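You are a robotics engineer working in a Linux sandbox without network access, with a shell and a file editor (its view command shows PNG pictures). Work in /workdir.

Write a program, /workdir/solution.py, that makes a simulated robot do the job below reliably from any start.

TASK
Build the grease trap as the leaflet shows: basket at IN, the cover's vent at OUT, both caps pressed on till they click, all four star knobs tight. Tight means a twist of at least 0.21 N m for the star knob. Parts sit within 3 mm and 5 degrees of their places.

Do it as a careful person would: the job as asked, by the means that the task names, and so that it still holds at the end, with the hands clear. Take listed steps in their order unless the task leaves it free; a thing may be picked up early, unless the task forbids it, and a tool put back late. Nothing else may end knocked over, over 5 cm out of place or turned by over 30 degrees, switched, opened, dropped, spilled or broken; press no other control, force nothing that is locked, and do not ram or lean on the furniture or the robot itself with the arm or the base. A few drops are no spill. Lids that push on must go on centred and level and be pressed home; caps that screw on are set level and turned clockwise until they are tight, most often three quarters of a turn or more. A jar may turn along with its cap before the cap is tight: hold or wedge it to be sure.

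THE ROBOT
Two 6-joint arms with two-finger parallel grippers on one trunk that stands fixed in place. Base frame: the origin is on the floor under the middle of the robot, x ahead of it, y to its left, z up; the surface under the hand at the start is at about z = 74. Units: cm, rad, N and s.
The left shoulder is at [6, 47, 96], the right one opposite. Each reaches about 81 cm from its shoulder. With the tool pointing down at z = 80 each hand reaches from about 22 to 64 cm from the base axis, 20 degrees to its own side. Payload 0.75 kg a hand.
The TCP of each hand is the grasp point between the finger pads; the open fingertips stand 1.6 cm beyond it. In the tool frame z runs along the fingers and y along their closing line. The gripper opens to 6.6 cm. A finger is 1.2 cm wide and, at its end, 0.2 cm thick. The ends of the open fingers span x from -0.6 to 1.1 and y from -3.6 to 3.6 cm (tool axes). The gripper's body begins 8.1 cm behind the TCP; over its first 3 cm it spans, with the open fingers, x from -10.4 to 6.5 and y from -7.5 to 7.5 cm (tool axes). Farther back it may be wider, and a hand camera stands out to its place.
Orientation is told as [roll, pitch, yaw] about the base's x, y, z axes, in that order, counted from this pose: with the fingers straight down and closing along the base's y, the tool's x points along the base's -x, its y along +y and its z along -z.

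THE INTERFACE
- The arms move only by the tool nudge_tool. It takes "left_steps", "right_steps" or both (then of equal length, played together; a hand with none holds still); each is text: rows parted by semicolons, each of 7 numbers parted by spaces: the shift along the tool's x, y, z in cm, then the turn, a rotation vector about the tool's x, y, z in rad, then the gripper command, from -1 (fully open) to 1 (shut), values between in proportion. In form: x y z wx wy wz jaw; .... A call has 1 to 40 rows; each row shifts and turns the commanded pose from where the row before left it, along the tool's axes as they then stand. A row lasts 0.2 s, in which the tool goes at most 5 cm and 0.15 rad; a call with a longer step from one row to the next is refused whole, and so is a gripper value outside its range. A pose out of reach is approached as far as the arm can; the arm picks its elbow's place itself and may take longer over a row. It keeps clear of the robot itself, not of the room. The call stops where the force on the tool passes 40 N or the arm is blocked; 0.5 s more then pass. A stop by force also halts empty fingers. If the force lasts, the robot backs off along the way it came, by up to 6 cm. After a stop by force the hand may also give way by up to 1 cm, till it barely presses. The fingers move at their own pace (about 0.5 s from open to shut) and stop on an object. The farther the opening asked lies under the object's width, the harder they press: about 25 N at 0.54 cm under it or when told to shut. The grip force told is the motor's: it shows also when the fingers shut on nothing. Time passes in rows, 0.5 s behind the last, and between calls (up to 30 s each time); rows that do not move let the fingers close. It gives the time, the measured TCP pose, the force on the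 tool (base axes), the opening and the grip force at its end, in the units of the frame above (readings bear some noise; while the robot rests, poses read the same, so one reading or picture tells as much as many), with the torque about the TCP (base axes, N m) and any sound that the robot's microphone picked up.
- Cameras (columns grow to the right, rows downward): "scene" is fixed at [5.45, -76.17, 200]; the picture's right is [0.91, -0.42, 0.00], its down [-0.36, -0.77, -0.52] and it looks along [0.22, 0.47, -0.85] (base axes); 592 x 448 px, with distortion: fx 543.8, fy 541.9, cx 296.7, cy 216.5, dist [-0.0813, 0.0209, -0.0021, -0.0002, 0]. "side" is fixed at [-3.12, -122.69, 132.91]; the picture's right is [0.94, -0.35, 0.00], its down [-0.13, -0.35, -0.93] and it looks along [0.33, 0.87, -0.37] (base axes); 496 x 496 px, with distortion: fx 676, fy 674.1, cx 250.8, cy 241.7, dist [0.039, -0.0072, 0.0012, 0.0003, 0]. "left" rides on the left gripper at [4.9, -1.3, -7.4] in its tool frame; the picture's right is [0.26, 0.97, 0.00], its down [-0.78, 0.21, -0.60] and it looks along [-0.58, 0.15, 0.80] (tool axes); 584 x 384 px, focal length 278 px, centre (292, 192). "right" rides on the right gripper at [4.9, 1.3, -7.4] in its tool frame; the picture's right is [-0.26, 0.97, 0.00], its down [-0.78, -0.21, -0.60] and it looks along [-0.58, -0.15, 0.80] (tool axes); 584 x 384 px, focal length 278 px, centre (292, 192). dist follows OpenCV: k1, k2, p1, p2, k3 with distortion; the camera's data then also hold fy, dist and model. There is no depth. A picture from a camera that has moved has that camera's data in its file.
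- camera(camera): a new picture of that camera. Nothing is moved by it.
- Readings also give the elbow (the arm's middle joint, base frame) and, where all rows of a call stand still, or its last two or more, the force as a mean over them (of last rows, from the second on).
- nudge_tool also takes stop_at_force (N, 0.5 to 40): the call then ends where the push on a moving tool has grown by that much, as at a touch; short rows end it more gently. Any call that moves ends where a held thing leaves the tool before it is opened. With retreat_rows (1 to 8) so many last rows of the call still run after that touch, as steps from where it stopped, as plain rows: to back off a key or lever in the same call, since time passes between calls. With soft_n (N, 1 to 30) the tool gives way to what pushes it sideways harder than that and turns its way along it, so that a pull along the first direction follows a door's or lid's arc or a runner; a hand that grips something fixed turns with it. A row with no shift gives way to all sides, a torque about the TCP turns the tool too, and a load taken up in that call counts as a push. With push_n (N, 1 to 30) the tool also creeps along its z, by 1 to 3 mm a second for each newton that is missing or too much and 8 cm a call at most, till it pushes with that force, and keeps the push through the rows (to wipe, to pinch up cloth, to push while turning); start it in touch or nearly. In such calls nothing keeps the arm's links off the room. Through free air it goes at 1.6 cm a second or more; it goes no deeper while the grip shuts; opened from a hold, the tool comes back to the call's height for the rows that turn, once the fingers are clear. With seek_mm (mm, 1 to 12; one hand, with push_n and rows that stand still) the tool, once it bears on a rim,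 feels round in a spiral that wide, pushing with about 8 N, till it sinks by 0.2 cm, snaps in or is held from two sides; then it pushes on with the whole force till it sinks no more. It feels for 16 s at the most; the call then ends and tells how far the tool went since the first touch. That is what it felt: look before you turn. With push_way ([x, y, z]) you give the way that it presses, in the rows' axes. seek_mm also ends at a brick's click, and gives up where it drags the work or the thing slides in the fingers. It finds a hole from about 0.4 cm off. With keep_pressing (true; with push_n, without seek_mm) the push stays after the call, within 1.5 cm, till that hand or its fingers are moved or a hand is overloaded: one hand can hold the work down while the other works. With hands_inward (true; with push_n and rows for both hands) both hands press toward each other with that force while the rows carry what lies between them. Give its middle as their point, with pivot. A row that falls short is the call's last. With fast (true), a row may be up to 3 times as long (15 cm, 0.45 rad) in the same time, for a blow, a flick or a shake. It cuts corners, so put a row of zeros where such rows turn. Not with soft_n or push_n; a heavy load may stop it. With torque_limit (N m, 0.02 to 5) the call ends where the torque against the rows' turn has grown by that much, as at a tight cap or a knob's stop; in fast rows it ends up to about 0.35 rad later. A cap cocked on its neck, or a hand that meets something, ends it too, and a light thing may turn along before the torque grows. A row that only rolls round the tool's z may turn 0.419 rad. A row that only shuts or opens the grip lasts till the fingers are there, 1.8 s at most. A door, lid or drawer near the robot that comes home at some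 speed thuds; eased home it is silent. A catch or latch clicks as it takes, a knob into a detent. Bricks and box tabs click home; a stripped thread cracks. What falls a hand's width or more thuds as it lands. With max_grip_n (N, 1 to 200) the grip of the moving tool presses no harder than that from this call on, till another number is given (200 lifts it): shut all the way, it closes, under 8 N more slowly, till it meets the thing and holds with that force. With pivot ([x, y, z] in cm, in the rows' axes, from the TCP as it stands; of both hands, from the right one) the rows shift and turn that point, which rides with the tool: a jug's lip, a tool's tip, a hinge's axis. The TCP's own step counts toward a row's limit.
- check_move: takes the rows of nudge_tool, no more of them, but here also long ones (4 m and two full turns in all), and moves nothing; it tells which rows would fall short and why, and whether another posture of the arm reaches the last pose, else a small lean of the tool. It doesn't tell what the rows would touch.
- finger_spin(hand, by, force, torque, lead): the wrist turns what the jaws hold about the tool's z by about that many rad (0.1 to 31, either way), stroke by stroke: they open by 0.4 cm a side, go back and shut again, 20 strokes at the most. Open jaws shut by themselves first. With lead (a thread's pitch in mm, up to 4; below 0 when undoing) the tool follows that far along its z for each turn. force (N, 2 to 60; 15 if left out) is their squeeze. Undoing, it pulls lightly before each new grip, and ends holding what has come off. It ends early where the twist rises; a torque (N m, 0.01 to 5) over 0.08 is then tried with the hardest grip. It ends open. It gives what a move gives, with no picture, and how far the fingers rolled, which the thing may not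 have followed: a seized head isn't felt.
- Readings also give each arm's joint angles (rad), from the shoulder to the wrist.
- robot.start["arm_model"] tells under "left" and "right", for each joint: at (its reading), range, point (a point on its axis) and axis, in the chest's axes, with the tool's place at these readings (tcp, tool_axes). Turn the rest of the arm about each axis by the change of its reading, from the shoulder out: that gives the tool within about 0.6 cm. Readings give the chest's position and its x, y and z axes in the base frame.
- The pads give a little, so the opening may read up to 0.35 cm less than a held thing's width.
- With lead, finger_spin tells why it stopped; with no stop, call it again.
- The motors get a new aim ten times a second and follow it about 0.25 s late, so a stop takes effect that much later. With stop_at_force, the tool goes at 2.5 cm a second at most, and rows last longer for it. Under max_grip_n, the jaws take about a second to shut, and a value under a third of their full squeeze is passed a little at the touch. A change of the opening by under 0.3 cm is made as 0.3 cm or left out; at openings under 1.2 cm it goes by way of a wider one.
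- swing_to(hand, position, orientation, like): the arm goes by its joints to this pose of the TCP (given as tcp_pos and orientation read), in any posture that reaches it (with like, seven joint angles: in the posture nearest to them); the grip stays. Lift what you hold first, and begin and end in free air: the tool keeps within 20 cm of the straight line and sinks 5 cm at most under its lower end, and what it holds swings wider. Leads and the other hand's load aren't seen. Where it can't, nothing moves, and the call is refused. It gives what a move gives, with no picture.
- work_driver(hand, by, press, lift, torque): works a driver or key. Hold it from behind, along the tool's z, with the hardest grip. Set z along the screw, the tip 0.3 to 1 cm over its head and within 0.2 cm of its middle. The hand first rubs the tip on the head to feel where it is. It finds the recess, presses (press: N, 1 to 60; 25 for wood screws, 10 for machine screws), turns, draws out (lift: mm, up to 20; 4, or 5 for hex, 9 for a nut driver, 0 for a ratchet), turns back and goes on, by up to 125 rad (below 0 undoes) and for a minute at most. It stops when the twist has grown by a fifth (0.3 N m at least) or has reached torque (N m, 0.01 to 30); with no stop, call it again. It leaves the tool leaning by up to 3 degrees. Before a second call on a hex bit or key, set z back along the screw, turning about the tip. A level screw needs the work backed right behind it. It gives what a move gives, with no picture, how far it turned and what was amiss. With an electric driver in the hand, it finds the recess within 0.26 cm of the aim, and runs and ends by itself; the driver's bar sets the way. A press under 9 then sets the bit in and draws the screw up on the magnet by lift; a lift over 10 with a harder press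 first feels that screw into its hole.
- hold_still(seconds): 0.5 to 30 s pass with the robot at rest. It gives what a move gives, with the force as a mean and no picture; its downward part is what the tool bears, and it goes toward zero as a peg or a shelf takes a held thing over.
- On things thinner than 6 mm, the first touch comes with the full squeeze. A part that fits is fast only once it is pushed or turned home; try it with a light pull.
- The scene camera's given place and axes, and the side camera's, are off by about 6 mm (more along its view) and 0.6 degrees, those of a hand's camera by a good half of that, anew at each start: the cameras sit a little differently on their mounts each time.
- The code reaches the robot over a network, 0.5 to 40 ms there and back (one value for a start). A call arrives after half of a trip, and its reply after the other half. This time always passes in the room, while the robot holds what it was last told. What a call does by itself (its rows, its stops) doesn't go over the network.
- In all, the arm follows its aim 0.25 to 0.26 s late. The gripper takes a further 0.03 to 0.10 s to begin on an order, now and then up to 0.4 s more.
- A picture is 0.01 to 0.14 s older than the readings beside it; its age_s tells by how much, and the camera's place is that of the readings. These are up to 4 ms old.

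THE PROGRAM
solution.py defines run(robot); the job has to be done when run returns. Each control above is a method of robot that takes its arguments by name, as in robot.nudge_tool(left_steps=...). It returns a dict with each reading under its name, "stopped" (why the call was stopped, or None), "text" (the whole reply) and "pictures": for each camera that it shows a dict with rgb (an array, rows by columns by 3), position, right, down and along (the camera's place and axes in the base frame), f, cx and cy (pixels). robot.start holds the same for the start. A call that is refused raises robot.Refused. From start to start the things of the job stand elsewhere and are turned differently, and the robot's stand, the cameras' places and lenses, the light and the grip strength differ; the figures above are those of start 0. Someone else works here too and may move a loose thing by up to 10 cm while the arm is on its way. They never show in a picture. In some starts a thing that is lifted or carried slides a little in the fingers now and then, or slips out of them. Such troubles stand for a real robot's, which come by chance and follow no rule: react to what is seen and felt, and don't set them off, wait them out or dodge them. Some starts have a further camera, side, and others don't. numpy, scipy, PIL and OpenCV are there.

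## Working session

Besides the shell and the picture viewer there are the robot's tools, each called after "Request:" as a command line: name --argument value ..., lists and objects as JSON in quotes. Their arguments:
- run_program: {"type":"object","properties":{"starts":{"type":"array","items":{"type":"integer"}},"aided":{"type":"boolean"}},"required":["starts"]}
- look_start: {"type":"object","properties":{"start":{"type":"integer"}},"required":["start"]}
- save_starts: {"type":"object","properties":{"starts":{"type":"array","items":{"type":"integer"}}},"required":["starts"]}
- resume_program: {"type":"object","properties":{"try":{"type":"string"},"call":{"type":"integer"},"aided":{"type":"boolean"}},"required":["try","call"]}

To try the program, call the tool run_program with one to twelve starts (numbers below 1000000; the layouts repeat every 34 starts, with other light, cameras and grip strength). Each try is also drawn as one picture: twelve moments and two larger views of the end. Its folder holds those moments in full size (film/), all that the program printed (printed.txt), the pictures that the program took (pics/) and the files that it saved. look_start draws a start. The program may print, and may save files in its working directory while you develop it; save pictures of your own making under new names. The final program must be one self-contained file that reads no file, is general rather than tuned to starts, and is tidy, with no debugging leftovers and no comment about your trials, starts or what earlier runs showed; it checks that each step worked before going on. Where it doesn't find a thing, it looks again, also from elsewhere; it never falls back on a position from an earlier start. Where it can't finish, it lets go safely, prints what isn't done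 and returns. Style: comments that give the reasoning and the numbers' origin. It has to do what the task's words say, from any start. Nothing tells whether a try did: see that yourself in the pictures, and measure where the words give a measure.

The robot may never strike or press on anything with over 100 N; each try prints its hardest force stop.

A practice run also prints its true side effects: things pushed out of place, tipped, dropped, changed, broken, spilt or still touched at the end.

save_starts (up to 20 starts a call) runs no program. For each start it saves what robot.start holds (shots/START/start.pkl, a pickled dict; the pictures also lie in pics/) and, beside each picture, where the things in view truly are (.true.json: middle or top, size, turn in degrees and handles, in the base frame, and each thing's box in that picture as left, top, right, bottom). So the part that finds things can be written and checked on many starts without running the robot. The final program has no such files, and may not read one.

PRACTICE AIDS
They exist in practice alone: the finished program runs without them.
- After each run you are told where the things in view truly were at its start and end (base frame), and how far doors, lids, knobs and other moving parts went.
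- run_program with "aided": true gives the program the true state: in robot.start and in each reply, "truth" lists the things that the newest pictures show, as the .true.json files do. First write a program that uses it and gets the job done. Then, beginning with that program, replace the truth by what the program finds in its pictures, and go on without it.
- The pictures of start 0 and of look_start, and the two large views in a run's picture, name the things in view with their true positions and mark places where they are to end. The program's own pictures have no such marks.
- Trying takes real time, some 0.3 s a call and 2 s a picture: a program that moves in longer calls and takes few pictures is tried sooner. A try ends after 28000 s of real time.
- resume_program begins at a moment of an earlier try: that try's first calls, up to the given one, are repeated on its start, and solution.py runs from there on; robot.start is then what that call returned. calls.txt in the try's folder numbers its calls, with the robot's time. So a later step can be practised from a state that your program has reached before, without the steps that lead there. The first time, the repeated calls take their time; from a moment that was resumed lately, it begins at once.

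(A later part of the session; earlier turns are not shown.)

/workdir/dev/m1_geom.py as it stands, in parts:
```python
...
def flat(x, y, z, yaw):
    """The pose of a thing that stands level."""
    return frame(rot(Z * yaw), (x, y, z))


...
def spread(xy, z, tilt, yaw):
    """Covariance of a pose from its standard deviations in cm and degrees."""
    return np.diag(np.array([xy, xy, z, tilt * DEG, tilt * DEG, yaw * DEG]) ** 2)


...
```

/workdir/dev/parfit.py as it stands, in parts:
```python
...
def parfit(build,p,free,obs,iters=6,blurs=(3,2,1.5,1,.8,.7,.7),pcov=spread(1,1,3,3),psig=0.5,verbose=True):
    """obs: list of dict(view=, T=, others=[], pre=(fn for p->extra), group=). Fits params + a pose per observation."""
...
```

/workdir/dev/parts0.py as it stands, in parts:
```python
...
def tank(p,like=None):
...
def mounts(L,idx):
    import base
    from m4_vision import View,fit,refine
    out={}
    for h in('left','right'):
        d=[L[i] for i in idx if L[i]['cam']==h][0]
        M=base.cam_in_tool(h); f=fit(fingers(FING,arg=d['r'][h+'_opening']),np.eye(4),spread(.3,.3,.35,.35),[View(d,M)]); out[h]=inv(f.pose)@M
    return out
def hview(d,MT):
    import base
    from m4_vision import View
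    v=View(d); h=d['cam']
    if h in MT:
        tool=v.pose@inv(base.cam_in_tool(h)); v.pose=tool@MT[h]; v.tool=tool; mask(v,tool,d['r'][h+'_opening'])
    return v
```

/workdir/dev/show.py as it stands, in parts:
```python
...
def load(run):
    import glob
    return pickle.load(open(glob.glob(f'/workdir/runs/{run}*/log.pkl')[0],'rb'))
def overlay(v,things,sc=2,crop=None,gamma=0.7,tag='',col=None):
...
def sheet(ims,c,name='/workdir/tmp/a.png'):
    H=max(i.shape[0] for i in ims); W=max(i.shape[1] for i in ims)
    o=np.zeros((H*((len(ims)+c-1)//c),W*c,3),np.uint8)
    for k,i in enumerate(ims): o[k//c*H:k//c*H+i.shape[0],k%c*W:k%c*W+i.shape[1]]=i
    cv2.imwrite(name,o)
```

```bash
cd /workdir; cat dev/m4_vision.py dev/parts0.py dev/parfit.py dev/show.py tmp/t3.py tmp/lg.py
```

```text
from m2_shape import *
# ======================================================================================
# Seeing: a shape's pose is found by laying its edges on the edges of a picture.
# ======================================================================================


class View:
    """One picture, free of distortion, with the pose of its camera (x right, y down, z along)."""

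    def __init__(self, picture, pose=None):
        rgb = np.ascontiguousarray(picture["rgb"])
        self.f = np.array([picture["f"], picture.get("fy", picture["f"])])
        self.centre = np.array([picture["cx"], picture["cy"]]) - 0.5      # pixel i spans i to i + 1
        if "dist" in picture:
            K = np.array([[self.f[0], 0, self.centre[0]], [0, self.f[1], self.centre[1]], [0, 0, 1]])
            rgb = cv2.undistort(rgb, K, np.array(picture["dist"], float))
        self.rgb = rgb.astype(np.float32)
        self.size = np.array(rgb.shape[1::-1])
        told = frame(np.c_[picture["right"], picture["down"], picture["along"]], picture["position"])
        self.pose = frame(rot(rotvec(told)), told[:3, 3]) if pose is None else pose
        self.free = np.ones(rgb.shape[:2], bool)        # False where the fingers are
        # Colour gradients at twice the resolution, as a share of the brightness around them, so that
        # edges count alike in light and shade.
        fine = cv2.GaussianBlur(cv2.resize(self.rgb, None, fx=2, fy=2, interpolation=cv2.INTER_CUBIC), (0, 0), 1.2)
        gx, gy = (cv2.Sobel(fine, cv2.CV_32F, *d, ksize=1) for d in ((1, 0), (0, 1)))
        mean = np.full((1, 3), 1 / 3, np.float32)
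        self.tensor = cv2.merge([cv2.transform(g, mean) for g in (gx * gx, gx * gy, gy * gy)])
        self.light = cv2.GaussianBlur(cv2.transform(self.rgb, mean), (0, 0), 3) + 40

    def project(self, points):
        local = apply(inv(self.pose), points)
        return local[..., :2] / np.maximum(local[..., 2:], 0.5) * self.f + self.centre

    def rays(self, pixels):
        pixels = np.asarray(pixels, float)
        local = np.concatenate([(pixels - self.centre) / self.f, np.ones(pixels.shape[:-1] + (1,))], -1)
        return local @ self.pose[:3, :3].T

    def on_plane(self, pixels, z):
        rays = self.rays(pixels)
        return self.pose[:3, 3] + rays * (z - self.pose[2, 3]) / np.minimum(rays[..., 2:], -1e-3)

    def shows(self, pixels, rim=3):
        inside = ((pixels >= rim) & (pixels < self.size - 1 - rim)).all(-1)
        index = np.clip(np.rint(pixels), 0, self.size - 1).astype(int)
        return inside & self.free[index[..., 1], index[..., 0]]

    def hidden(self, points, things, grow=0.0):
        """Which points lie behind one of the things, given as (shape, pose)."""
        eye = self.pose[:3, 3]
        rays = points - eye
        length = np.linalg.norm(rays, axis=1)
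        hidden = np.zeros(len(points), bool)
        for shape, T in things:
            to = apply(T, shape.middle) - eye
            along = np.clip(rays @ to / length, 0, length)
            near = np.flatnonzero(~hidden & (to @ to - 2 * along * (rays @ to) / length + along ** 2
                                             < (shape.radius + abs(grow)) ** 2))
            if len(near):
                back = inv(T)
                met = shape.entry(apply(back, eye), apply(back, points[near]), grow)
                hidden[near] = met < 1 - max(grow, 0) * 3 / length[near]
        return hidden

    def visible_edges(self, shape, T, others=()):
        """Indices into shape.edges of the samples that the picture should show."""
        points, tangents = shape.edges(apply(inv(T), self.pose[:3, 3]))
        points, tangents = apply(T, points), tangents @ T[:3, :3].T
        rays = points - self.pose[:3, 3]
        index = np.flatnonzero(self.shows(self.project(points)) & (rays @ self.pose[:3, 2] > 2)
                               & (np.abs((unit(rays) * tangents).sum(1)) < 0.97))
        index = index[~self.hidden(points[index], [(shape, T)], -0.012)]
        index = index[~self.hidden(points[index], others, 0.05)]
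        return index, points[index], tangents[index]

    def normals(self, points, tangents):
        """Pixels of edge samples, their normals there, and the move along these for a cm in space."""
        pixels = self.project(points)
        along = unit(self.project(points + 0.01 * tangents) - pixels)
        normals = np.c_[along[:, 1], -along[:, 0]]
        depth = (points - self.pose[:3, 3]) @ self.pose[:3, 2]
        local = np.c_[normals * self.f, -(normals * (pixels - self.centre)).sum(1)] / depth[:, None]
        return pixels, normals, local @ self.pose[:3, :3].T

    def peaks(self, pixels, normals, reach):
        """Edges of the picture that cross the normals: strength (0 to 1) and offset, per half pixel."""
        offsets = np.arange(-2 * reach - 1, 2 * reach + 2) / 2
        at = (pixels[:, None] + offsets[:, None] * normals[:, None]).astype(np.float32)
        side = np.c_[-normals[:, 1], normals[:, 0]].astype(np.float32)[:, None]
        tensor = sum(cv2.remap(self.tensor, 2 * (at + s * side) + 0.5, None, cv2.INTER_LINEAR)
                     for s in (-1.2, 0, 1.2)) / 3
        nx, ny = normals.T.astype(np.float32)
        across = (tensor * np.c_[nx * nx, 2 * nx * ny, ny * ny][:, None]).sum(2)
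        lengthwise = tensor[..., 0] + tensor[..., 2] - across
        slope = np.sqrt(np.maximum(across, 0))
        before, here, after = slope[:, :-2], slope[:, 1:-1], slope[:, 2:]
        # A true edge runs the way the model's does; 4 % of the brightness per pixel counts as half sure.
        light = cv2.remap(self.light, at, None, cv2.INTER_LINEAR, borderMode=cv2.BORDER_REPLICATE)
        clear = np.sqrt(np.maximum(across - 4 * lengthwise, 0)) / light
        clear = (clear * self.shows(at, 1))[:, 1:-1]
        strength = clear ** 2 / (clear ** 2 + 0.04 ** 2) * ((here >= before) & (here > after))
        between = np.clip(0.25 * (before - after) / np.minimum(before - 2 * here + after, -1e-6), -0.25, 0.25)
        return strength, offsets[1:-1] + between


def edge_samples(shape, T, views, others, most):
    """The visible edge samples in each view, and how far a step of the pose moves them across, in pixels."""
    samples = []
    for view in views:
        _, points, tangents = view.visible_edges(shape, T, others)
        if len(points) > most:
            keep = np.linspace(0, len(points) - 1, most).astype(int)
            points, tangents = points[keep], tangents[keep]
        if len(points):
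            pixels, normals, slopes = view.normals(points, tangents)
            samples.append((view, pixels, normals, np.c_[slopes, np.cross(points - T[:3, 3], slopes)]))
    return samples


def search(shape, T, cov, views, others, starts, keep):
    """The best few poses within the spread cov about T.

    For steps this small every edge sample just slides along its normal, so the picture is read once, along
    these normals, and many starting poses climb at the same time on ever less blurred copies of it."""
    samples = edge_samples(shape, T, views, others, 350)
    if not samples:
        return []
    J = np.vstack([s[3] for s in samples]).astype(np.float32)
    reach = int(np.clip(2.7 * np.percentile(np.sqrt(((J @ cov) * J).sum(1)), 85) + 3, 5, 60))
    strength = np.vstack([view.peaks(pixels, normals, reach)[0] for view, pixels, normals, _ in samples])
    offsets = (np.arange(strength.shape[1], dtype=np.float32) - 2 * reach) / 2
    rows = np.arange(len(J)) * strength.shape[1]
    JJ = (J[:, :, None] * J[:, None]).reshape(-1, 36)
    prior = np.linalg.inv(cov)
    steps = np.random.default_rng(0).standard_normal((starts, 6)) @ np.linalg.cholesky(cov).T
    steps[0] = 0
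    for blur in np.geomspace(max(reach / 7, 1.3), 0.9, 4):
        kernel = np.exp(-0.5 * (np.arange(-int(6 * blur), int(6 * blur) + 1) / (2 * blur)) ** 2)[None]
        mass, pull = (cv2.filter2D(a, -1, kernel, borderType=cv2.BORDER_CONSTANT).ravel()
                      for a in (strength, strength * offsets))
        for _ in range(5):
            slide = steps.astype(np.float32) @ J.T
            at = rows + np.clip(np.rint(2 * slide + 2 * reach), 0, 4 * reach).astype(int)
            near = np.maximum(mass[at], 0) * (np.abs(slide) < reach)
            weight = near / (near + 0.3) / (near + 0.3) / (6 * blur ** 2)
            A = (weight * near @ JJ).reshape(-1, 6, 6) + prior
            steps = np.linalg.solve(A, (weight * pull[at] @ J)[..., None])[..., 0]
    score = np.minimum(near, 1).sum(1) - 2 * ((steps @ prior) * steps).sum(1)
    best = []
    for k in np.argsort(-score):
        if all(np.percentile(np.abs(slide[k] - slide[j]), 85) > 2 for j in best):
            best.append(k)
            if len(best) == keep:
                break
    return [moved(T, steps[k]) for k in best]


def refine(shape, T, mean, cov, views, others):
    """Pull the shape's edges onto the nearest ones in the pictures, to a fraction of a pixel."""
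    prior = np.linalg.inv(cov)
    for blurs in ((2.0, 1.6, 1.3, 1.0), (1.2, 0.9, 0.7, 0.7, 0.7)):
        samples = edge_samples(shape, T, views, others, 700)
        if not samples:
            return None
        J = np.vstack([s[3] for s in samples])
        strength, offsets = (np.vstack(a) for a in zip(*(v.peaks(p, n, 5) for v, p, n, _ in samples)))
        step, home = np.zeros(6), step_to(T, mean)
        for blur in blurs:
            near = strength * np.exp(-0.5 * ((offsets - (J @ step)[:, None]) / blur) ** 2)
            mass = near.sum(1)
            # Samples of one edge err together, so each counts as if it were off by 1.2 pixels.
            weight = 1 / (mass + 0.2) / 1.2 ** 2
            info = (J * (weight * mass)[:, None]).T @ J
            step = np.linalg.solve(info + prior, J.T @ (weight * (near * offsets).sum(1)) + prior @ home)
        T = moved(T, step)
    off = step_to(mean, T)
    share = np.minimum(mass, 1).mean()
    return SimpleNamespace(pose=T, info=info, cov=np.linalg.inv(info + prior), share=share, count=len(J),
                           score=len(J) * (share - 0.25) - off @ prior @ off)


def fit(shape, T, cov, views, others=(), starts=48, keep=3):
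    """The pose of a shape that is expected at T with the spread cov. `share` of its edges were found."""
    best = None
    for rough in search(shape, T, cov, views, others, starts, keep) if starts else [T]:
        found = refine(shape, rough, T, cov, views, others)
        if found and (best is None or found.score > best.score):
            best = found
    return best
from m2_shape import *
from types import SimpleNamespace as NS
TANK=dict(L=13.0,W=7.9,H=13.0,t=0.3,fl=0.3,FW=9.9,ft=0.4,sx=10.0,sy=8.9,sr=0.27,sh=14.4,nw=1.9,nz=7.3,
  s0=-2.6,sp=2.4,sg=0.28,rt=0.3,rd=0.8,rz=11.6,rc=0.6,rl=0.2,
  c0=-12.2,c1=-5.8,cw=5.7,ct=0.45,ch=1.3,cl=3.2,cm=1.8,r0=9.2,rw=0.35,rh=1.6)
def tank(p,like=None):
    p=NS(**p); S=[box(-p.L,p.L,-p.W,p.W,0,p.fl)]
    for s in(-1,1):
        S.append(box(-p.L,p.L,s*(p.W-p.t),s*p.W,p.fl,p.H))
        S.append(box(-p.L,p.L,s*p.W,s*p.FW,p.H-p.ft,p.H))
        S.append(box(s*(p.L-p.t),s*p.L,-(p.W-p.t),p.W-p.t,p.fl,p.nz))
        for u in(-1,1):
            S.append(box(s*(p.L-p.t),s*p.L,u*p.nw,u*(p.W-p.t),p.nz,p.H))
            S.append(pipe((s*p.sx,u*p.sy),2,p.H,p.sh,p.sr))
            for k in range(4):
                x=p.s0+k*p.sp
                S.append(prism([(p.fl,x+u*p.sg),(p.rz-p.rc,x+u*p.sg),(p.rz,x+u*(p.sg+p.rl)),(p.rz,x+u*(p.sg+p.rt)),(p.fl,x+u*(p.sg+p.rt))],1,s*(p.W-p.t-p.rd),s*(p.W-p.t)))
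        cx=(p.c0+p.c1)/2
        S.append(box(cx-p.cm,cx+p.cm,s*p.cw,s*(p.cw+p.ct),p.fl,p.ch))
    S.append(box(p.c0-p.ct,p.c0,-p.cl,p.cl,p.fl,p.ch)); S.append(box(p.c1,p.c1+p.ct,-p.cl,p.cl,p.fl,p.ch))
    S.append(box(p.r0,p.L-p.t,-p.rw,p.rw,p.fl,p.rh))
    return Shape(S,0.8,like=like)
FING=dict(zt=1.6,xb=0.42,xa=-0.42,yi=0.0,yo=0.08,z2=-3.0,xb2=2.1,xa2=-2.1,yi2=0.42,yo2=2.1, bx=1.95,bz=-5.0,br=0.85,by=0.6,bY=2.6)
def fingers(p,like=None,arg=6.6):
    p=NS(**p); S=[]; lines=[]
    for s in(-1,1):
        o=arg/2
        a=[(p.xb,s*(o+p.yi),p.zt),(p.xb,s*(o+p.yo),p.zt),(p.xa,s*(o+p.yo),p.zt),(p.xa,s*(o+p.yi),p.zt)]
        b=[(p.xb2,s*(o+p.yi2),p.z2),(p.xb2,s*(o+p.yo2),p.z2),(p.xa2,s*(o+p.yo2),p.z2),(p.xa2,s*(o+p.yi2),p.z2)]
        S.append(Solid(a,b,False)); lines+=list(zip(a,b))+[(a[0],a[3])]
        c=[(2.7,s*(o+.6),-5),(2.7,s*(o+2.55),-5),(-2.8,s*(o+2.55),-5),(-2.8,s*(o+.6),-5)]
        S.append(Solid(b,c,False))
    return Shape(S,0.15,lines,like=like)
FING.update(xa=-0.034,xb=0.980,zt=1.591,yo=0.112,xb2=1.850,xa2=-1.695,yi2=0.457,yo2=2.238,yi=0,bx=1.75,bz=-4.6,br=0.85,by=0.62,bY=2.6)
def bulge(p,like=None,arg=6.6):
    f=fingers(p,arg=arg); p=NS(**p); o=arg/2
    S=[pipe((p.bz,p.bx),1,s*(o+p.by),s*(o+p.bY),p.br) for s in(-1,1)]
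    for k in (0,2): f.solids[k].lines=[]; S.append(f.solids[k])
    return Shape(S,0.15,like=like)
def finger_hulls(opening):
    out=[]
    for s in(-1,1):
        def pts(rows): return np.array([(x,s*(opening/2+y),z) for z,x0,x1,y0,y1 in rows for x in(x0,x1) for y in(y0,y1)])
        out.append(pts([(1.59,-.03,.98,0,.11),(-3.4,-1.85,1.93,.5,2.42)]))
        out.append(pts([(-3.4,-1.85,1.93,.5,2.42),(-4.1,-2.1,2.2,.55,2.85),(-4.8,-2.4,2.6,.62,2.95),(-5.5,-2.6,2.65,.7,2.95),(-6.6,-2.6,1.9,.8,2.95)]))
    return out
def mask(v,tool,opening,grow=3):
    m=np.zeros(v.free.shape,np.uint8)
    for h in finger_hulls(opening):
        cv2.fillConvexPoly(m,cv2.convexHull(np.rint(v.project(apply(tool,h))).astype(np.int32)),1)
    v.free=cv2.dilate(m,np.ones((2*grow+1,)*2,np.uint8))==0
def mounts(L,idx):
    import base
    from m4_vision import View,fit,refine
    out={}
    for h in('left','right'):
        d=[L[i] for i in idx if L[i]['cam']==h][0]
        M=base.cam_in_tool(h); f=fit(fingers(FING,arg=d['r'][h+'_opening']),np.eye(4),spread(.3,.3,.35,.35),[View(d,M)]); out[h]=inv(f.pose)@M
    return out
def hview(d,MT):
    import base
    from m4_vision import View
    v=View(d); h=d['cam']
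    if h in MT:
        tool=v.pose@inv(base.cam_in_tool(h)); v.pose=tool@MT[h]; v.tool=tool; mask(v,tool,d['r'][h+'_opening'])
    return v
from show import *
def parfit(build,p,free,obs,iters=6,blurs=(3,2,1.5,1,.8,.7,.7),pcov=spread(1,1,3,3),psig=0.5,verbose=True):
    """obs: list of dict(view=, T=, others=[], pre=(fn for p->extra), group=). Fits params + a pose per observation."""
    p=dict(p); p0=dict(p)
    for blur in blurs:
        cache={}
        def shapes(key):
            if key not in cache:
                kw={} if key is None else dict(arg=key)
                sh=build(p,**kw); cache[key]=(sh,[build({**p,k:p[k]+1e-3},like=sh,**kw) for k in free])
            return cache[key]
        groups=sorted({o.get('g',i) for i,o in enumerate(obs)},key=str); n=len(free); N=n+6*len(groups)
        rows=[]
        for i,o in enumerate(obs):
            sh,ds=shapes(o.get('arg')); v=o['view']; T=o['T']
            idx,P,t=v.visible_edges(sh,T,o.get('others',()))
            if not len(idx): continue
            px,nr,sl=v.normals(P,t); eye=apply(inv(T),v.pose[:3,3])
            J=np.zeros((len(P),N))
            for k,d in enumerate(ds):
                E=d.edges(eye)[0]
                if len(E)==len(sh.edges(eye)[0]): J[:,k]=((apply(T,E[idx])-P)*sl).sum(1)/1e-3
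            g=n+6*groups.index(o.get('g',i)); J[:,g:g+6]=np.c_[sl,np.cross(P-T[:3,3],sl)]
            rows.append((J,*v.peaks(px,nr,int(3*blur)+2),i))
        J=np.vstack([r[0] for r in rows]); S=np.vstack([r[1] for r in rows]); O=np.vstack([r[2] for r in rows])
        Pm=np.zeros((N,N)); Pm[:n,:n]=np.eye(n)/psig**2; home=np.zeros(N); home[:n]=[p0[k]-p[k] for k in free]
        for i,o in enumerate(obs):
            g=n+6*groups.index(o.get('g',i)); Pm[g:g+6,g:g+6]=np.linalg.inv(o.get('cov',pcov))
            if 'T0' in o: home[g:g+6]=step_to(o['T'],o['T0'])
        x=np.zeros(N)
        for _ in range(iters):
            near=S*np.exp(-.5*((O-(J@x)[:,None])/blur)**2); m=near.sum(1); w=1/(m+.2)/max(blur,1)**2
            A=(J*(w*m)[:,None]).T@J+Pm; x=np.linalg.solve(A,J.T@(w*(near*O).sum(1))+Pm@home)
        for k,key in enumerate(free): p[key]+=x[k]
        for i,o in enumerate(obs):
            g=n+6*groups.index(o.get('g',i)); o['T']=moved(o['T'],x[g:g+6])
    sd=np.sqrt(np.diag(np.linalg.inv(A)))
    k=0
    for r in rows: obs[r[3]]['share']=np.minimum(m[k:k+len(r[0])],1).mean(); k+=len(r[0])
    if verbose:
        print('share %.3f'%np.minimum(m,1).mean(),np.array([o.get('share',0) for o in obs][:40])); print(', '.join('%s=%.3f(%d)'%(k,p[k],sd[i]*1000) for i,k in enumerate(free)))
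    return p
from m4_vision import *
import pickle
np.set_printoptions(precision=2,suppress=True,linewidth=160)
def load(run):
    import glob
    return pickle.load(open(glob.glob(f'/workdir/runs/{run}*/log.pkl')[0],'rb'))
def overlay(v,things,sc=2,crop=None,gamma=0.7,tag='',col=None):
    im=(255*(v.rgb[:,:,::-1]/255)**gamma).astype(np.uint8).copy()
    e=cv2.morphologyEx(v.free.astype(np.uint8),cv2.MORPH_GRADIENT,np.ones((2,2)))>0
    im[e]=(255,0,255)
    im=cv2.resize(im,None,fx=sc,fy=sc,interpolation=cv2.INTER_CUBIC)
    cols=[(0,0,255),(0,255,0),(255,0,255),(0,255,255),(255,255,0),(0,128,255)]
    for k,(sh,T) in enumerate(things):
        _,P,t=v.visible_edges(sh,T,[o for j,o in enumerate(things) if j!=k])
        a=(v.project(P-t*0.08*sh.pitch)+.5)*sc-.5; b=(v.project(P+t*0.08*sh.pitch)+.5)*sc-.5
        for p,q in zip(a,b): cv2.line(im,tuple((p*16).astype(int)),tuple((q*16).astype(int)),col or cols[k%6],1,cv2.LINE_AA,4)
    if crop: im=im[int(crop[1]*sc):int(crop[3]*sc),int(crop[0]*sc):int(crop[2]*sc)].copy()
    cv2.putText(im,str(tag),(3,14),0,0.5,(0,255,255),1)
    return im
def sheet(ims,c,name='/workdir/tmp/a.png'):
    H=max(i.shape[0] for i in ims); W=max(i.shape[1] for i in ims)
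    o=np.zeros((H*((len(ims)+c-1)//c),W*c,3),np.uint8)
    for k,i in enumerate(ims): o[k//c*H:k//c*H+i.shape[0],k%c*W:k%c*W+i.shape[1]]=i
    cv2.imwrite(name,o)
import sys,time; sys.path.insert(0,'/workdir/dev')
from parfit import *; from parts0 import *; import base
L=load('008'); L6=load('006'); MT=mounts(L,[8,9])
for h in MT: print(step_to(base.cam_in_tool(h),MT[h]))
T=flat(44.8,5.1,74,-86*DEG)
D=[d for d in L+L6 if d['tag']=='tank']
p=dict(TANK,s0=-3.6,sp=2.6,sx=10.5,sy=9.0,FW=9.9,H=12.6,rz=11.6,nz=7.0,ch=1.5)
sh=tank(p); obs=[]
for d in D:
    v=hview(d,MT); t=time.time(); f=fit(sh,T,spread(1.2,1.2,2.5,2.5),[v],starts=100,keep=5)
    s=step_to(T,f.pose); print(d['cam'][0],'%.2f %.2f'%(time.time()-t,f.share),s[:3],s[3:]/DEG)
    obs.append(dict(view=v,T=f.pose))
pickle.dump([o['T'] for o in obs],open('/workdir/tmp/tankT.pkl','wb'))
sheet([overlay(o['view'],[(sh,o['T'])],1,tag=i) for i,o in enumerate(obs) if i in(0,1,4,5,12,15)]+[overlay(hview(L[i],MT),[],1) for i in(3,14,6)],3)
import sys,cv2,numpy as np,pickle
# usage: lg.py run scale cols idx...
L=pickle.load(open(sys.argv[1]+'/log.pkl','rb'))
if len(sys.argv)==2:
    print([(i,d['cam'][0],d['tag']) for i,d in enumerate(L)]); sys.exit()
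sc=float(sys.argv[2]); c=int(sys.argv[3]); ims=[]
for f in sys.argv[4:]:
    crop=None
    if ':' in f: f,crop=f.split(':'); crop=[int(v) for v in crop.split(',')]
    im=L[int(f)]['rgb'][:,:,::-1]
    if crop: im=im[crop[1]:crop[3],crop[0]:crop[2]]
    im=(255*(im/255.)**0.7).astype(np.uint8)
    im=cv2.resize(im,None,fx=sc,fy=sc,interpolation=cv2.INTER_CUBIC if sc>1 else cv2.INTER_AREA)
    cv2.putText(im,f,(3,14),0,0.5,(0,255,255),1); ims.append(im)
H=max(i.shape[0] for i in ims); W=max(i.shape[1] for i in ims)
o=np.zeros((H*((len(ims)+c-1)//c),W*c,3),np.uint8)
for k,i in enumerate(ims): o[k//c*H:k//c*H+i.shape[0],k%c*W:k%c*W+i.shape[1]]=i
cv2.imwrite('/workdir/tmp/a.png',o)
```

View /workdir/start0/pics/000_scene.png

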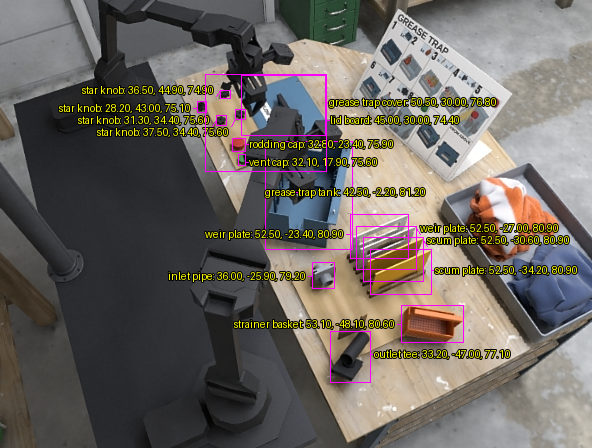

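```bash
cd /workdir; python tmp/lg.py runs/008_start16 1 3 26 27 28 29 30 31 32 33 34 35 36 37; cp tmp/a.png tmp/b.png; python tmp/lg.py runs/008_start16 1 3 38 39 40 41 42 43 44 45 46 47 48 49; cat shots/16/pics/000_scene.true.json | head -c 5000
```

```text
{"time_s": 0.0, "things": [{"name": "grease trap tank", "centre": [44.8, 5.1, 81.2], "size": [26.0, 19.8, 14.4], "yaw": -86.0, "tilt": 0, "foot_top_z": [74.0, 88.4], "box": [257, 152, 348, 236]}, {"name": "strainer basket", "centre": [59.9, -35.8, 80.7], "size": [5.8, 11.0, 11.8], "yaw": -142.0, "tilt": 0, "foot_top_z": [74.8, 86.6], "box": [331, 97, 345, 132]}, {"name": "weir plate", "centre": [52.5, -13.4, 80.9], "size": [0.4, 15.1, 12.2], "yaw": -90.0, "tilt": 0, "foot_top_z": [74.8, 87.0], "box": [300, 137, 335, 174]}, {"name": "scum plate", "centre": [52.5, -20.6, 80.9], "size": [0.4, 15.1, 12.2], "yaw": -90.0, "tilt": 0, "foot_top_z": [74.8, 87.0], "box": [313, 126, 346, 166]}, {"name": "weir plate", "centre": [52.5, -17.0, 80.9], "size": [0.4, 15.1, 12.2], "yaw": -90.0, "tilt": 0, "foot_top_z": [74.8, 87.0], "box": [306, 131, 342, 171]}, {"name": "scum plate", "centre": [52.5, -24.2, 80.9], "size": [0.4, 15.1, 12.2], "yaw": -90.0, "tilt": 0, "foot_top_z": [74.8, 87.0], "box": [319, 121, 354, 161]}, {"name": "inlet pipe", "centre": [36.0, -15.9, 79.2], "size": [5.2, 5.2, 6.4], "yaw": -90.0, "tilt": 0, "foot_top_z": [76.0, 82.4], "box": [351, 169, 367, 190]}, {"name": "outlet tee", "centre": [28.8, -35.4, 76.8], "size": [7.5, 5.2, 11.2], "yaw": 92.0, "tilt": 58, "foot_top_z": [70.0, 83.7], "box": [398, 151, 417, 176]}, {"name": "grease trap cover", "centre": [50.5, 40.0, 76.8], "size": [26.0, 19.8, 4.1], "yaw": -90.0, "tilt": 0, "foot_top_z": [74.8, 78.9], "box": [162, 226, 266, 313]}, {"name": "rodding cap",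 "centre": [32.5, 35.5, 75.9], "size": [3.7, 3.7, 2.3], "yaw": -180.0, "tilt": 0, "foot_top_z": [74.8, 77.1], "box": [261, 280, 273, 293]}, {"name": "star knob", "centre": [36.3, 59.4, 74.8], "size": [3.0, 2.8, 1.6], "yaw": -79.0, "tilt": 0, "foot_top_z": [74.0, 75.6], "box": [196, 330, 208, 341]}, {"name": "star knob", "centre": [29.7, 58.6, 74.8], "size": [3.0, 2.8, 1.6], "yaw": 66.0, "tilt": 0, "foot_top_z": [74.0, 75.6], "box": [214, 341, 226, 353]}, {"name": "star knob", "centre": [36.6, 47.5, 75.6], "size": [3.0, 2.8, 1.6], "yaw": 176.0, "tilt": 0, "foot_top_z": [74.8, 76.4], "box": [225, 300, 235, 312]}, {"name": "star knob", "centre": [29.3, 44.1, 75.6], "size": [3.0, 2.8, 1.6], "yaw": -38.0, "tilt": 0, "foot_top_z": [74.8, 76.4], "box": [251, 307, 261, 318]}, {"name": "vent cap", "centre": [31.5, 28.4, 75.6], "size": [2.9, 2.9, 1.6], "yaw": 179.0, "tilt": 0, "foot_top_z": [74.8, 76.4], "box": [281, 269, 290, 280]}, {"name": "lid board", "centre": [45.0, 40.0, 74.4], "size": [28.0, 32.0, 0.8], "yaw": -90.0, "tilt": 0, "foot_top_z": [74.0, 74.8], "box": [159, 224, 297, 338]}]}
```

View /workdir/tmp/b.png

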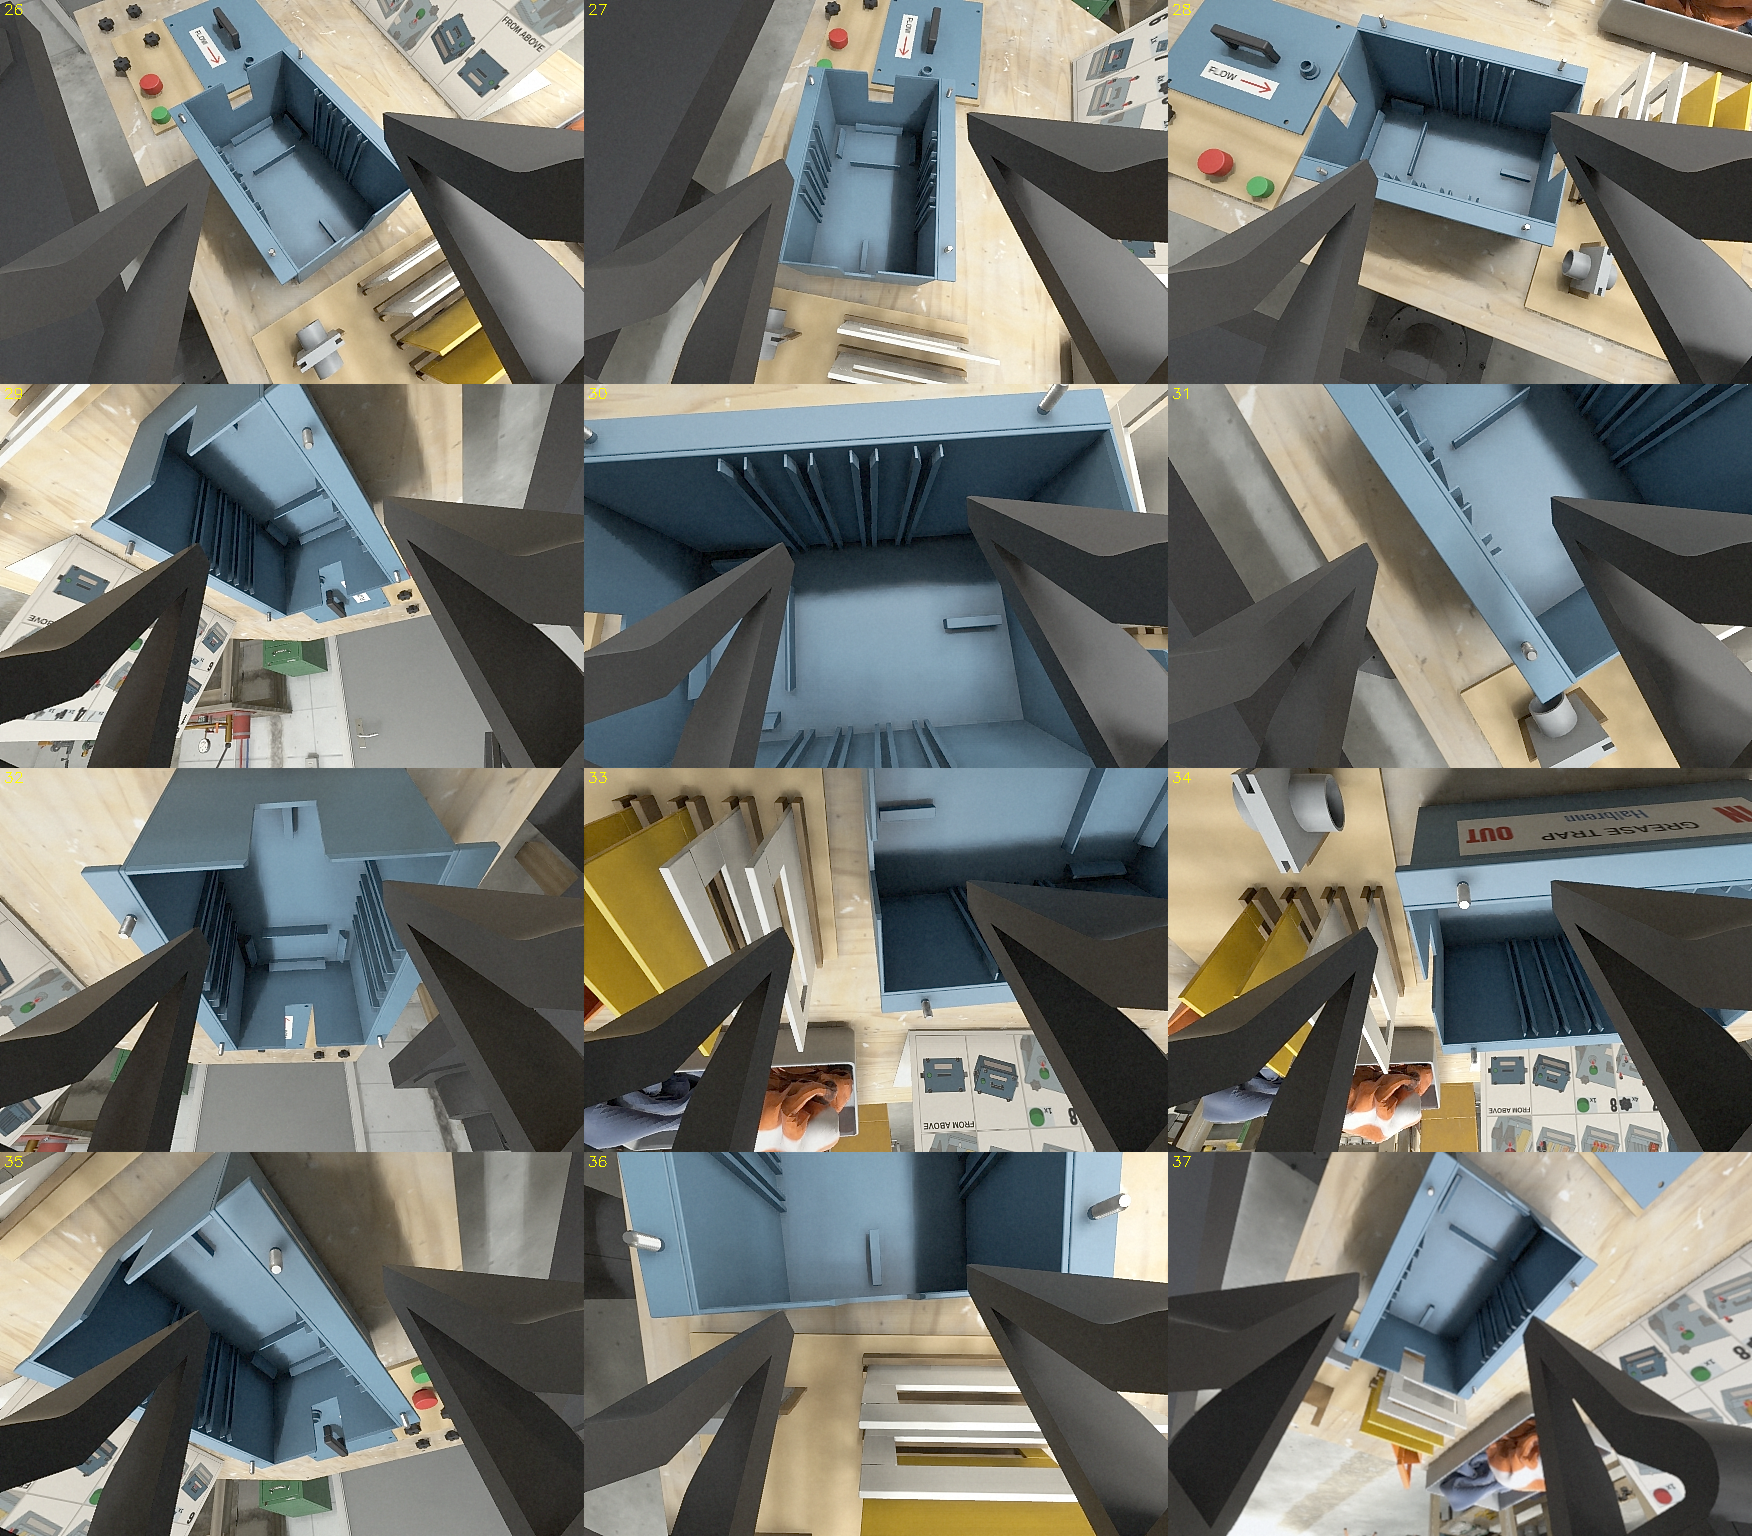

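View /workdir/tmp/a.png

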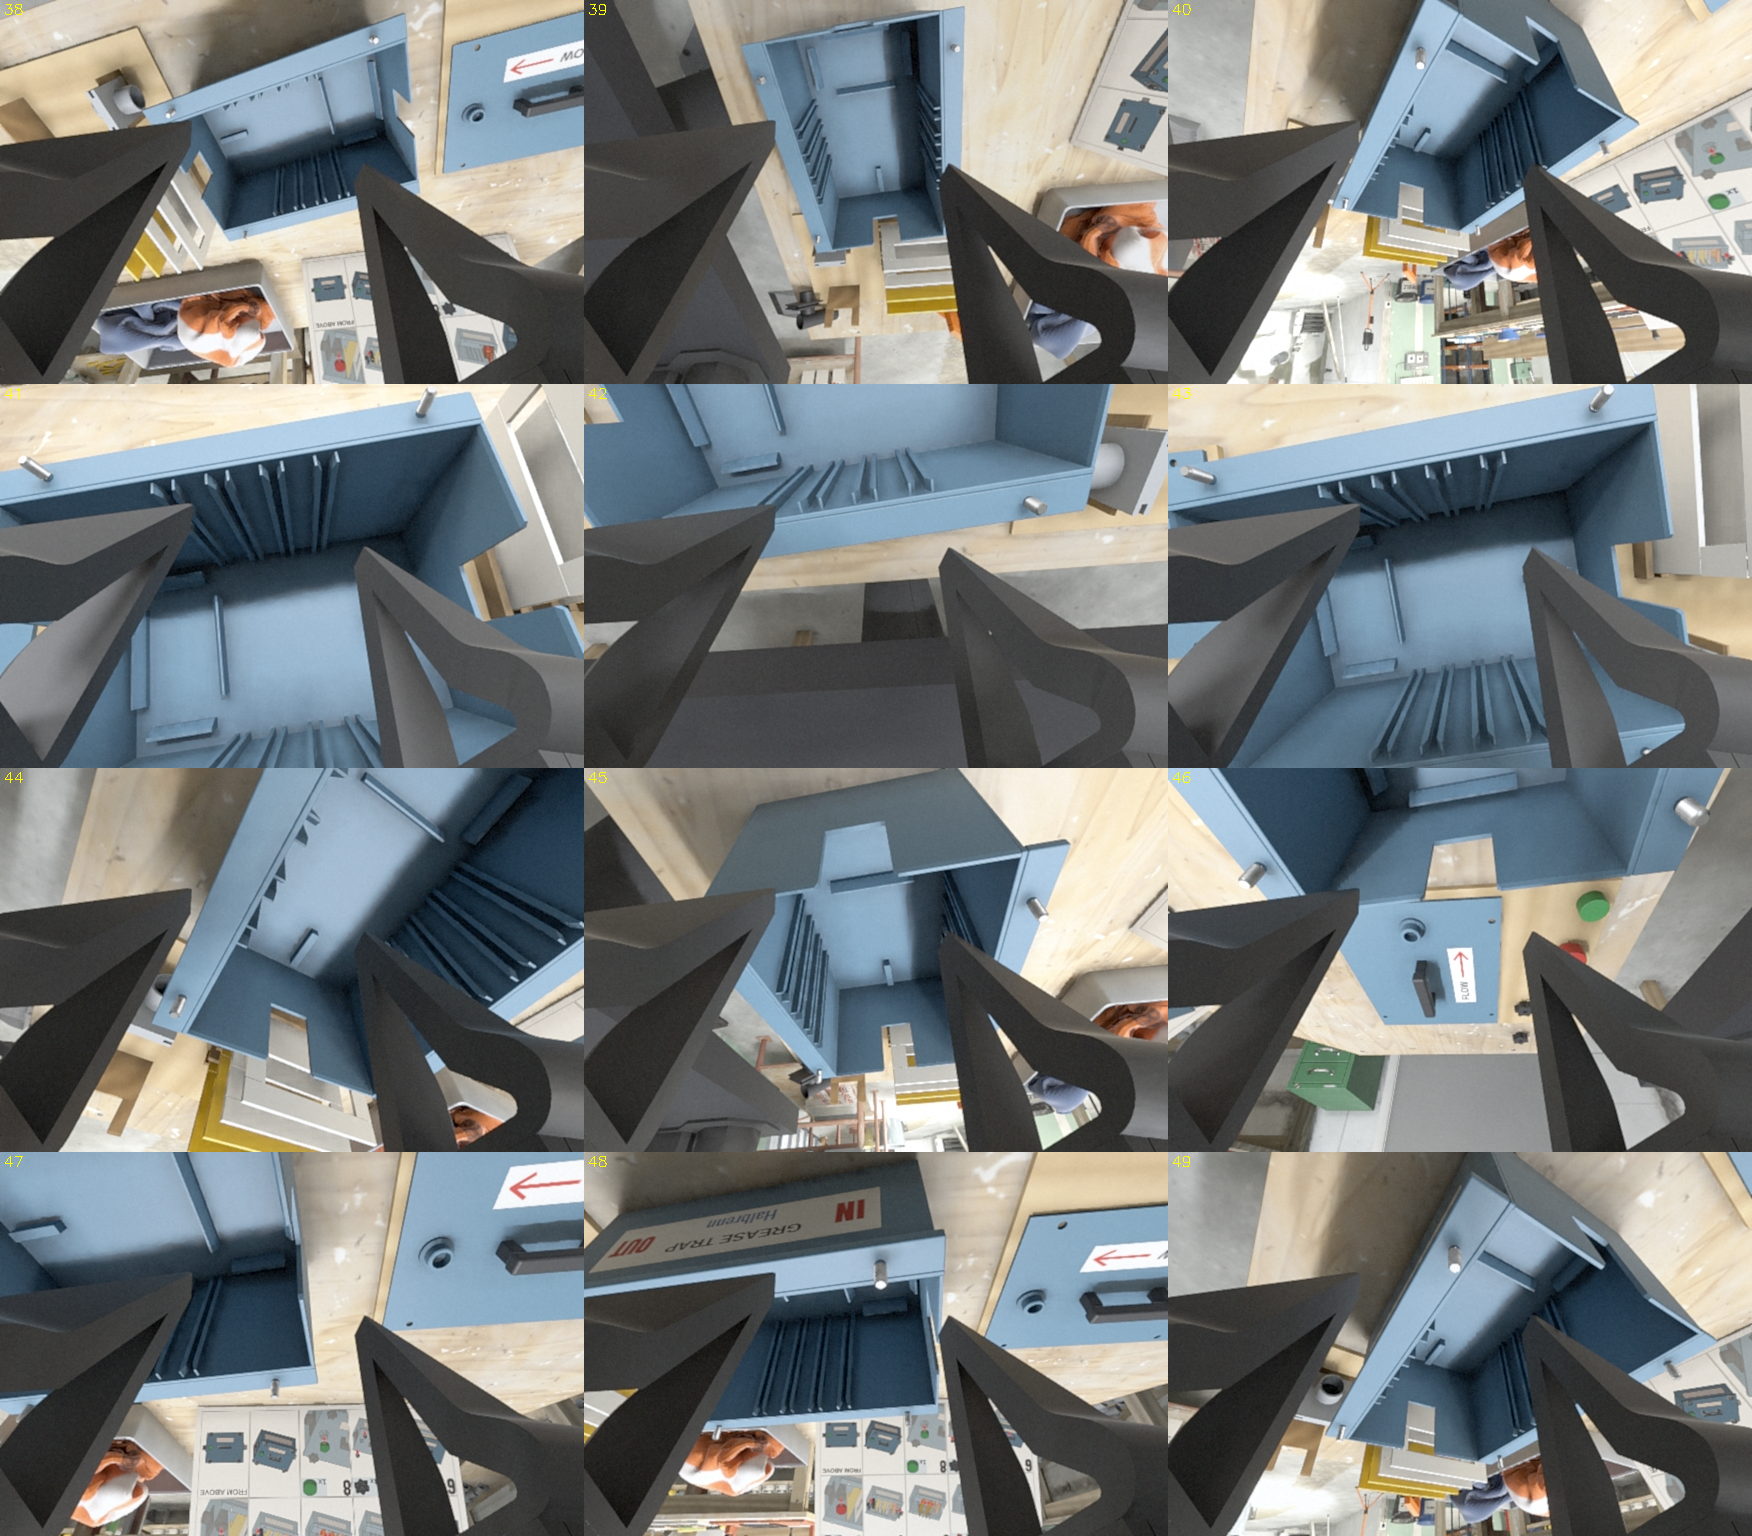

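```bash
cd /workdir; cat > tmp/t4.py <<'E'
import sys,time; sys.path.insert(0,'/workdir/dev')
from parfit import *; from parts0 import *; import base
L=load('008'); L6=load('006'); MT=mounts(L,[8,9])
T=flat(44.8,5.1,74,-86*DEG)
D=[d for d in L+L6 if d['tag']=='tank']
p=dict(TANK,s0=-3.6,sp=2.6,sx=10.5,sy=9.0,FW=9.9,H=12.6,rz=11.6,nz=7.0,ch=1.5)
Ts=pickle.load(open('/workdir/tmp/tankT.pkl','rb'))
obs=[dict(view=hview(d,MT),T=t) for d,t in zip(D,Ts)]
free=[k for k in p if k not in('L','rl','fl','sr')]
for it in range(3):
    p=parfit(tank,p,free,obs,blurs=(4,3,2,1.5,1,.8))
    sh=tank(p)
    for o in obs:
        f=fit(sh,o['T'],spread(.6,.6,1.5,1.5),[o['view']],starts=60,keep=4); o['T']=f.pose
p=parfit(tank,p,free,obs,blurs=(2,1.5,1,.8,.7,.7)); sh=tank(p)
pickle.dump((p,[o['T'] for o in obs]),open('/workdir/tmp/tankP.pkl','wb'))
sheet([overlay(o['view'],[(sh,o['T'])],1.6,tag=i) for i,o in enumerate(obs) if i in(4,6,8,10,15,19)],2)
E
time python tmp/t4.py
```

```text
share 0.624 [0.69 0.7  0.68 0.7  0.66 0.57 0.7  0.62 0.64 0.69 0.63 0.58 0.61 0.59 0.6  0.63 0.5  0.54 0.53 0.59 0.56 0.6  0.57 0.61 0.57 0.54 0.75 0.66 0.65 0.58 0.58
 0.59]
W=7.911(2), H=13.276(10), t=0.026(2), FW=9.856(3), ft=-0.002(3), sx=10.033(4), sy=8.884(4), sh=14.774(13), nw=1.838(3), nz=7.347(15), s0=-4.047(4), sp=2.924(1), sg=0.262(1), rt=0.048(5), rd=0.713(3), rz=13.063(12), rc=0.699(31), c0=-12.321(9), c1=-4.965(6), cw=6.461(7), ct=0.000(6), ch=2.207(14), cl=4.121(10), cm=2.463(13), r0=7.670(29), rw=0.370(6), rh=0.469(34)
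share 0.614 [0.67 0.68 0.69 0.69 0.68 0.73 0.72 0.55 0.61 0.68 0.55 0.54 0.61 0.59 0.59 0.63 0.56 0.54 0.58 0.59 0.55 0.49 0.55 0.6  0.56 0.42 0.7  0.69 0.61 0.53 0.59
 0.58]
W=7.895(2), H=13.335(10), t=0.029(2), FW=9.837(3), ft=-0.002(3), sx=10.025(4), sy=8.869(5), sh=14.831(13), nw=1.834(4), nz=7.381(15), s0=-4.075(3), sp=2.946(1), sg=0.261(1), rt=0.000(2), rd=0.644(3), rz=13.699(13), rc=0.807(313), c0=-12.330(9), c1=-4.940(6), cw=6.456(7), ct=-0.000(6), ch=2.251(14), cl=4.107(10), cm=2.482(12), r0=7.579(28), rw=0.383(7), rh=0.484(35)
share 0.634 [0.69 0.69 0.7  0.71 0.68 0.74 0.71 0.52 0.63 0.69 0.55 0.58 0.63 0.6  0.61 0.64 0.59 0.55 0.57 0.6  0.55 0.62 0.58 0.62 0.58 0.58 0.73 0.7  0.65 0.53 0.6
 0.6 ]
W=7.903(2), H=13.324(11), t=0.030(2), FW=9.847(3), ft=-0.003(3), sx=10.032(4), sy=8.875(4), sh=14.829(13), nw=1.839(3), nz=7.410(15), s0=-4.060(3), sp=2.936(1), sg=0.258(1), rt=-0.000(2), rd=0.685(3), rz=13.554(13), rc=0.807(500), c0=-12.305(9), c1=-4.947(6), cw=6.463(7), ct=0.000(6), ch=2.240(14), cl=4.109(10), cm=2.485(11), r0=7.573(27), rw=0.375(7), rh=0.509(33)
share 0.497 [0.56 0.61 0.5  0.53 0.6  0.67 0.55 0.52 0.39 0.52 0.61 0.41 0.49 0.51 0.43 0.53 0.51 0.48 0.41 0.43 0.37 0.55 0.38 0.43 0.45 0.47 0.63 0.56 0.48 0.48 0.49
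 0.43]
W=7.884(1), H=13.403(7), t=0.007(1), FW=9.840(3), ft=-0.004(3), sx=10.026(4), sy=8.872(4), sh=14.898(10), nw=1.831(3), nz=7.471(12), s0=-4.053(3), sp=2.926(1), sg=0.256(1), rt=-0.000(2), rd=0.723(2), rz=13.393(10), rc=0.608(323), c0=-12.296(8), c1=-4.947(6), cw=6.456(7), ct=-0.000(6), ch=2.343(11), cl=4.111(10), cm=2.447(12), r0=7.604(29), rw=0.376(7), rh=0.567(34)
real	0m50.514s
user	1m30.783s
sys	0m1.937s
```

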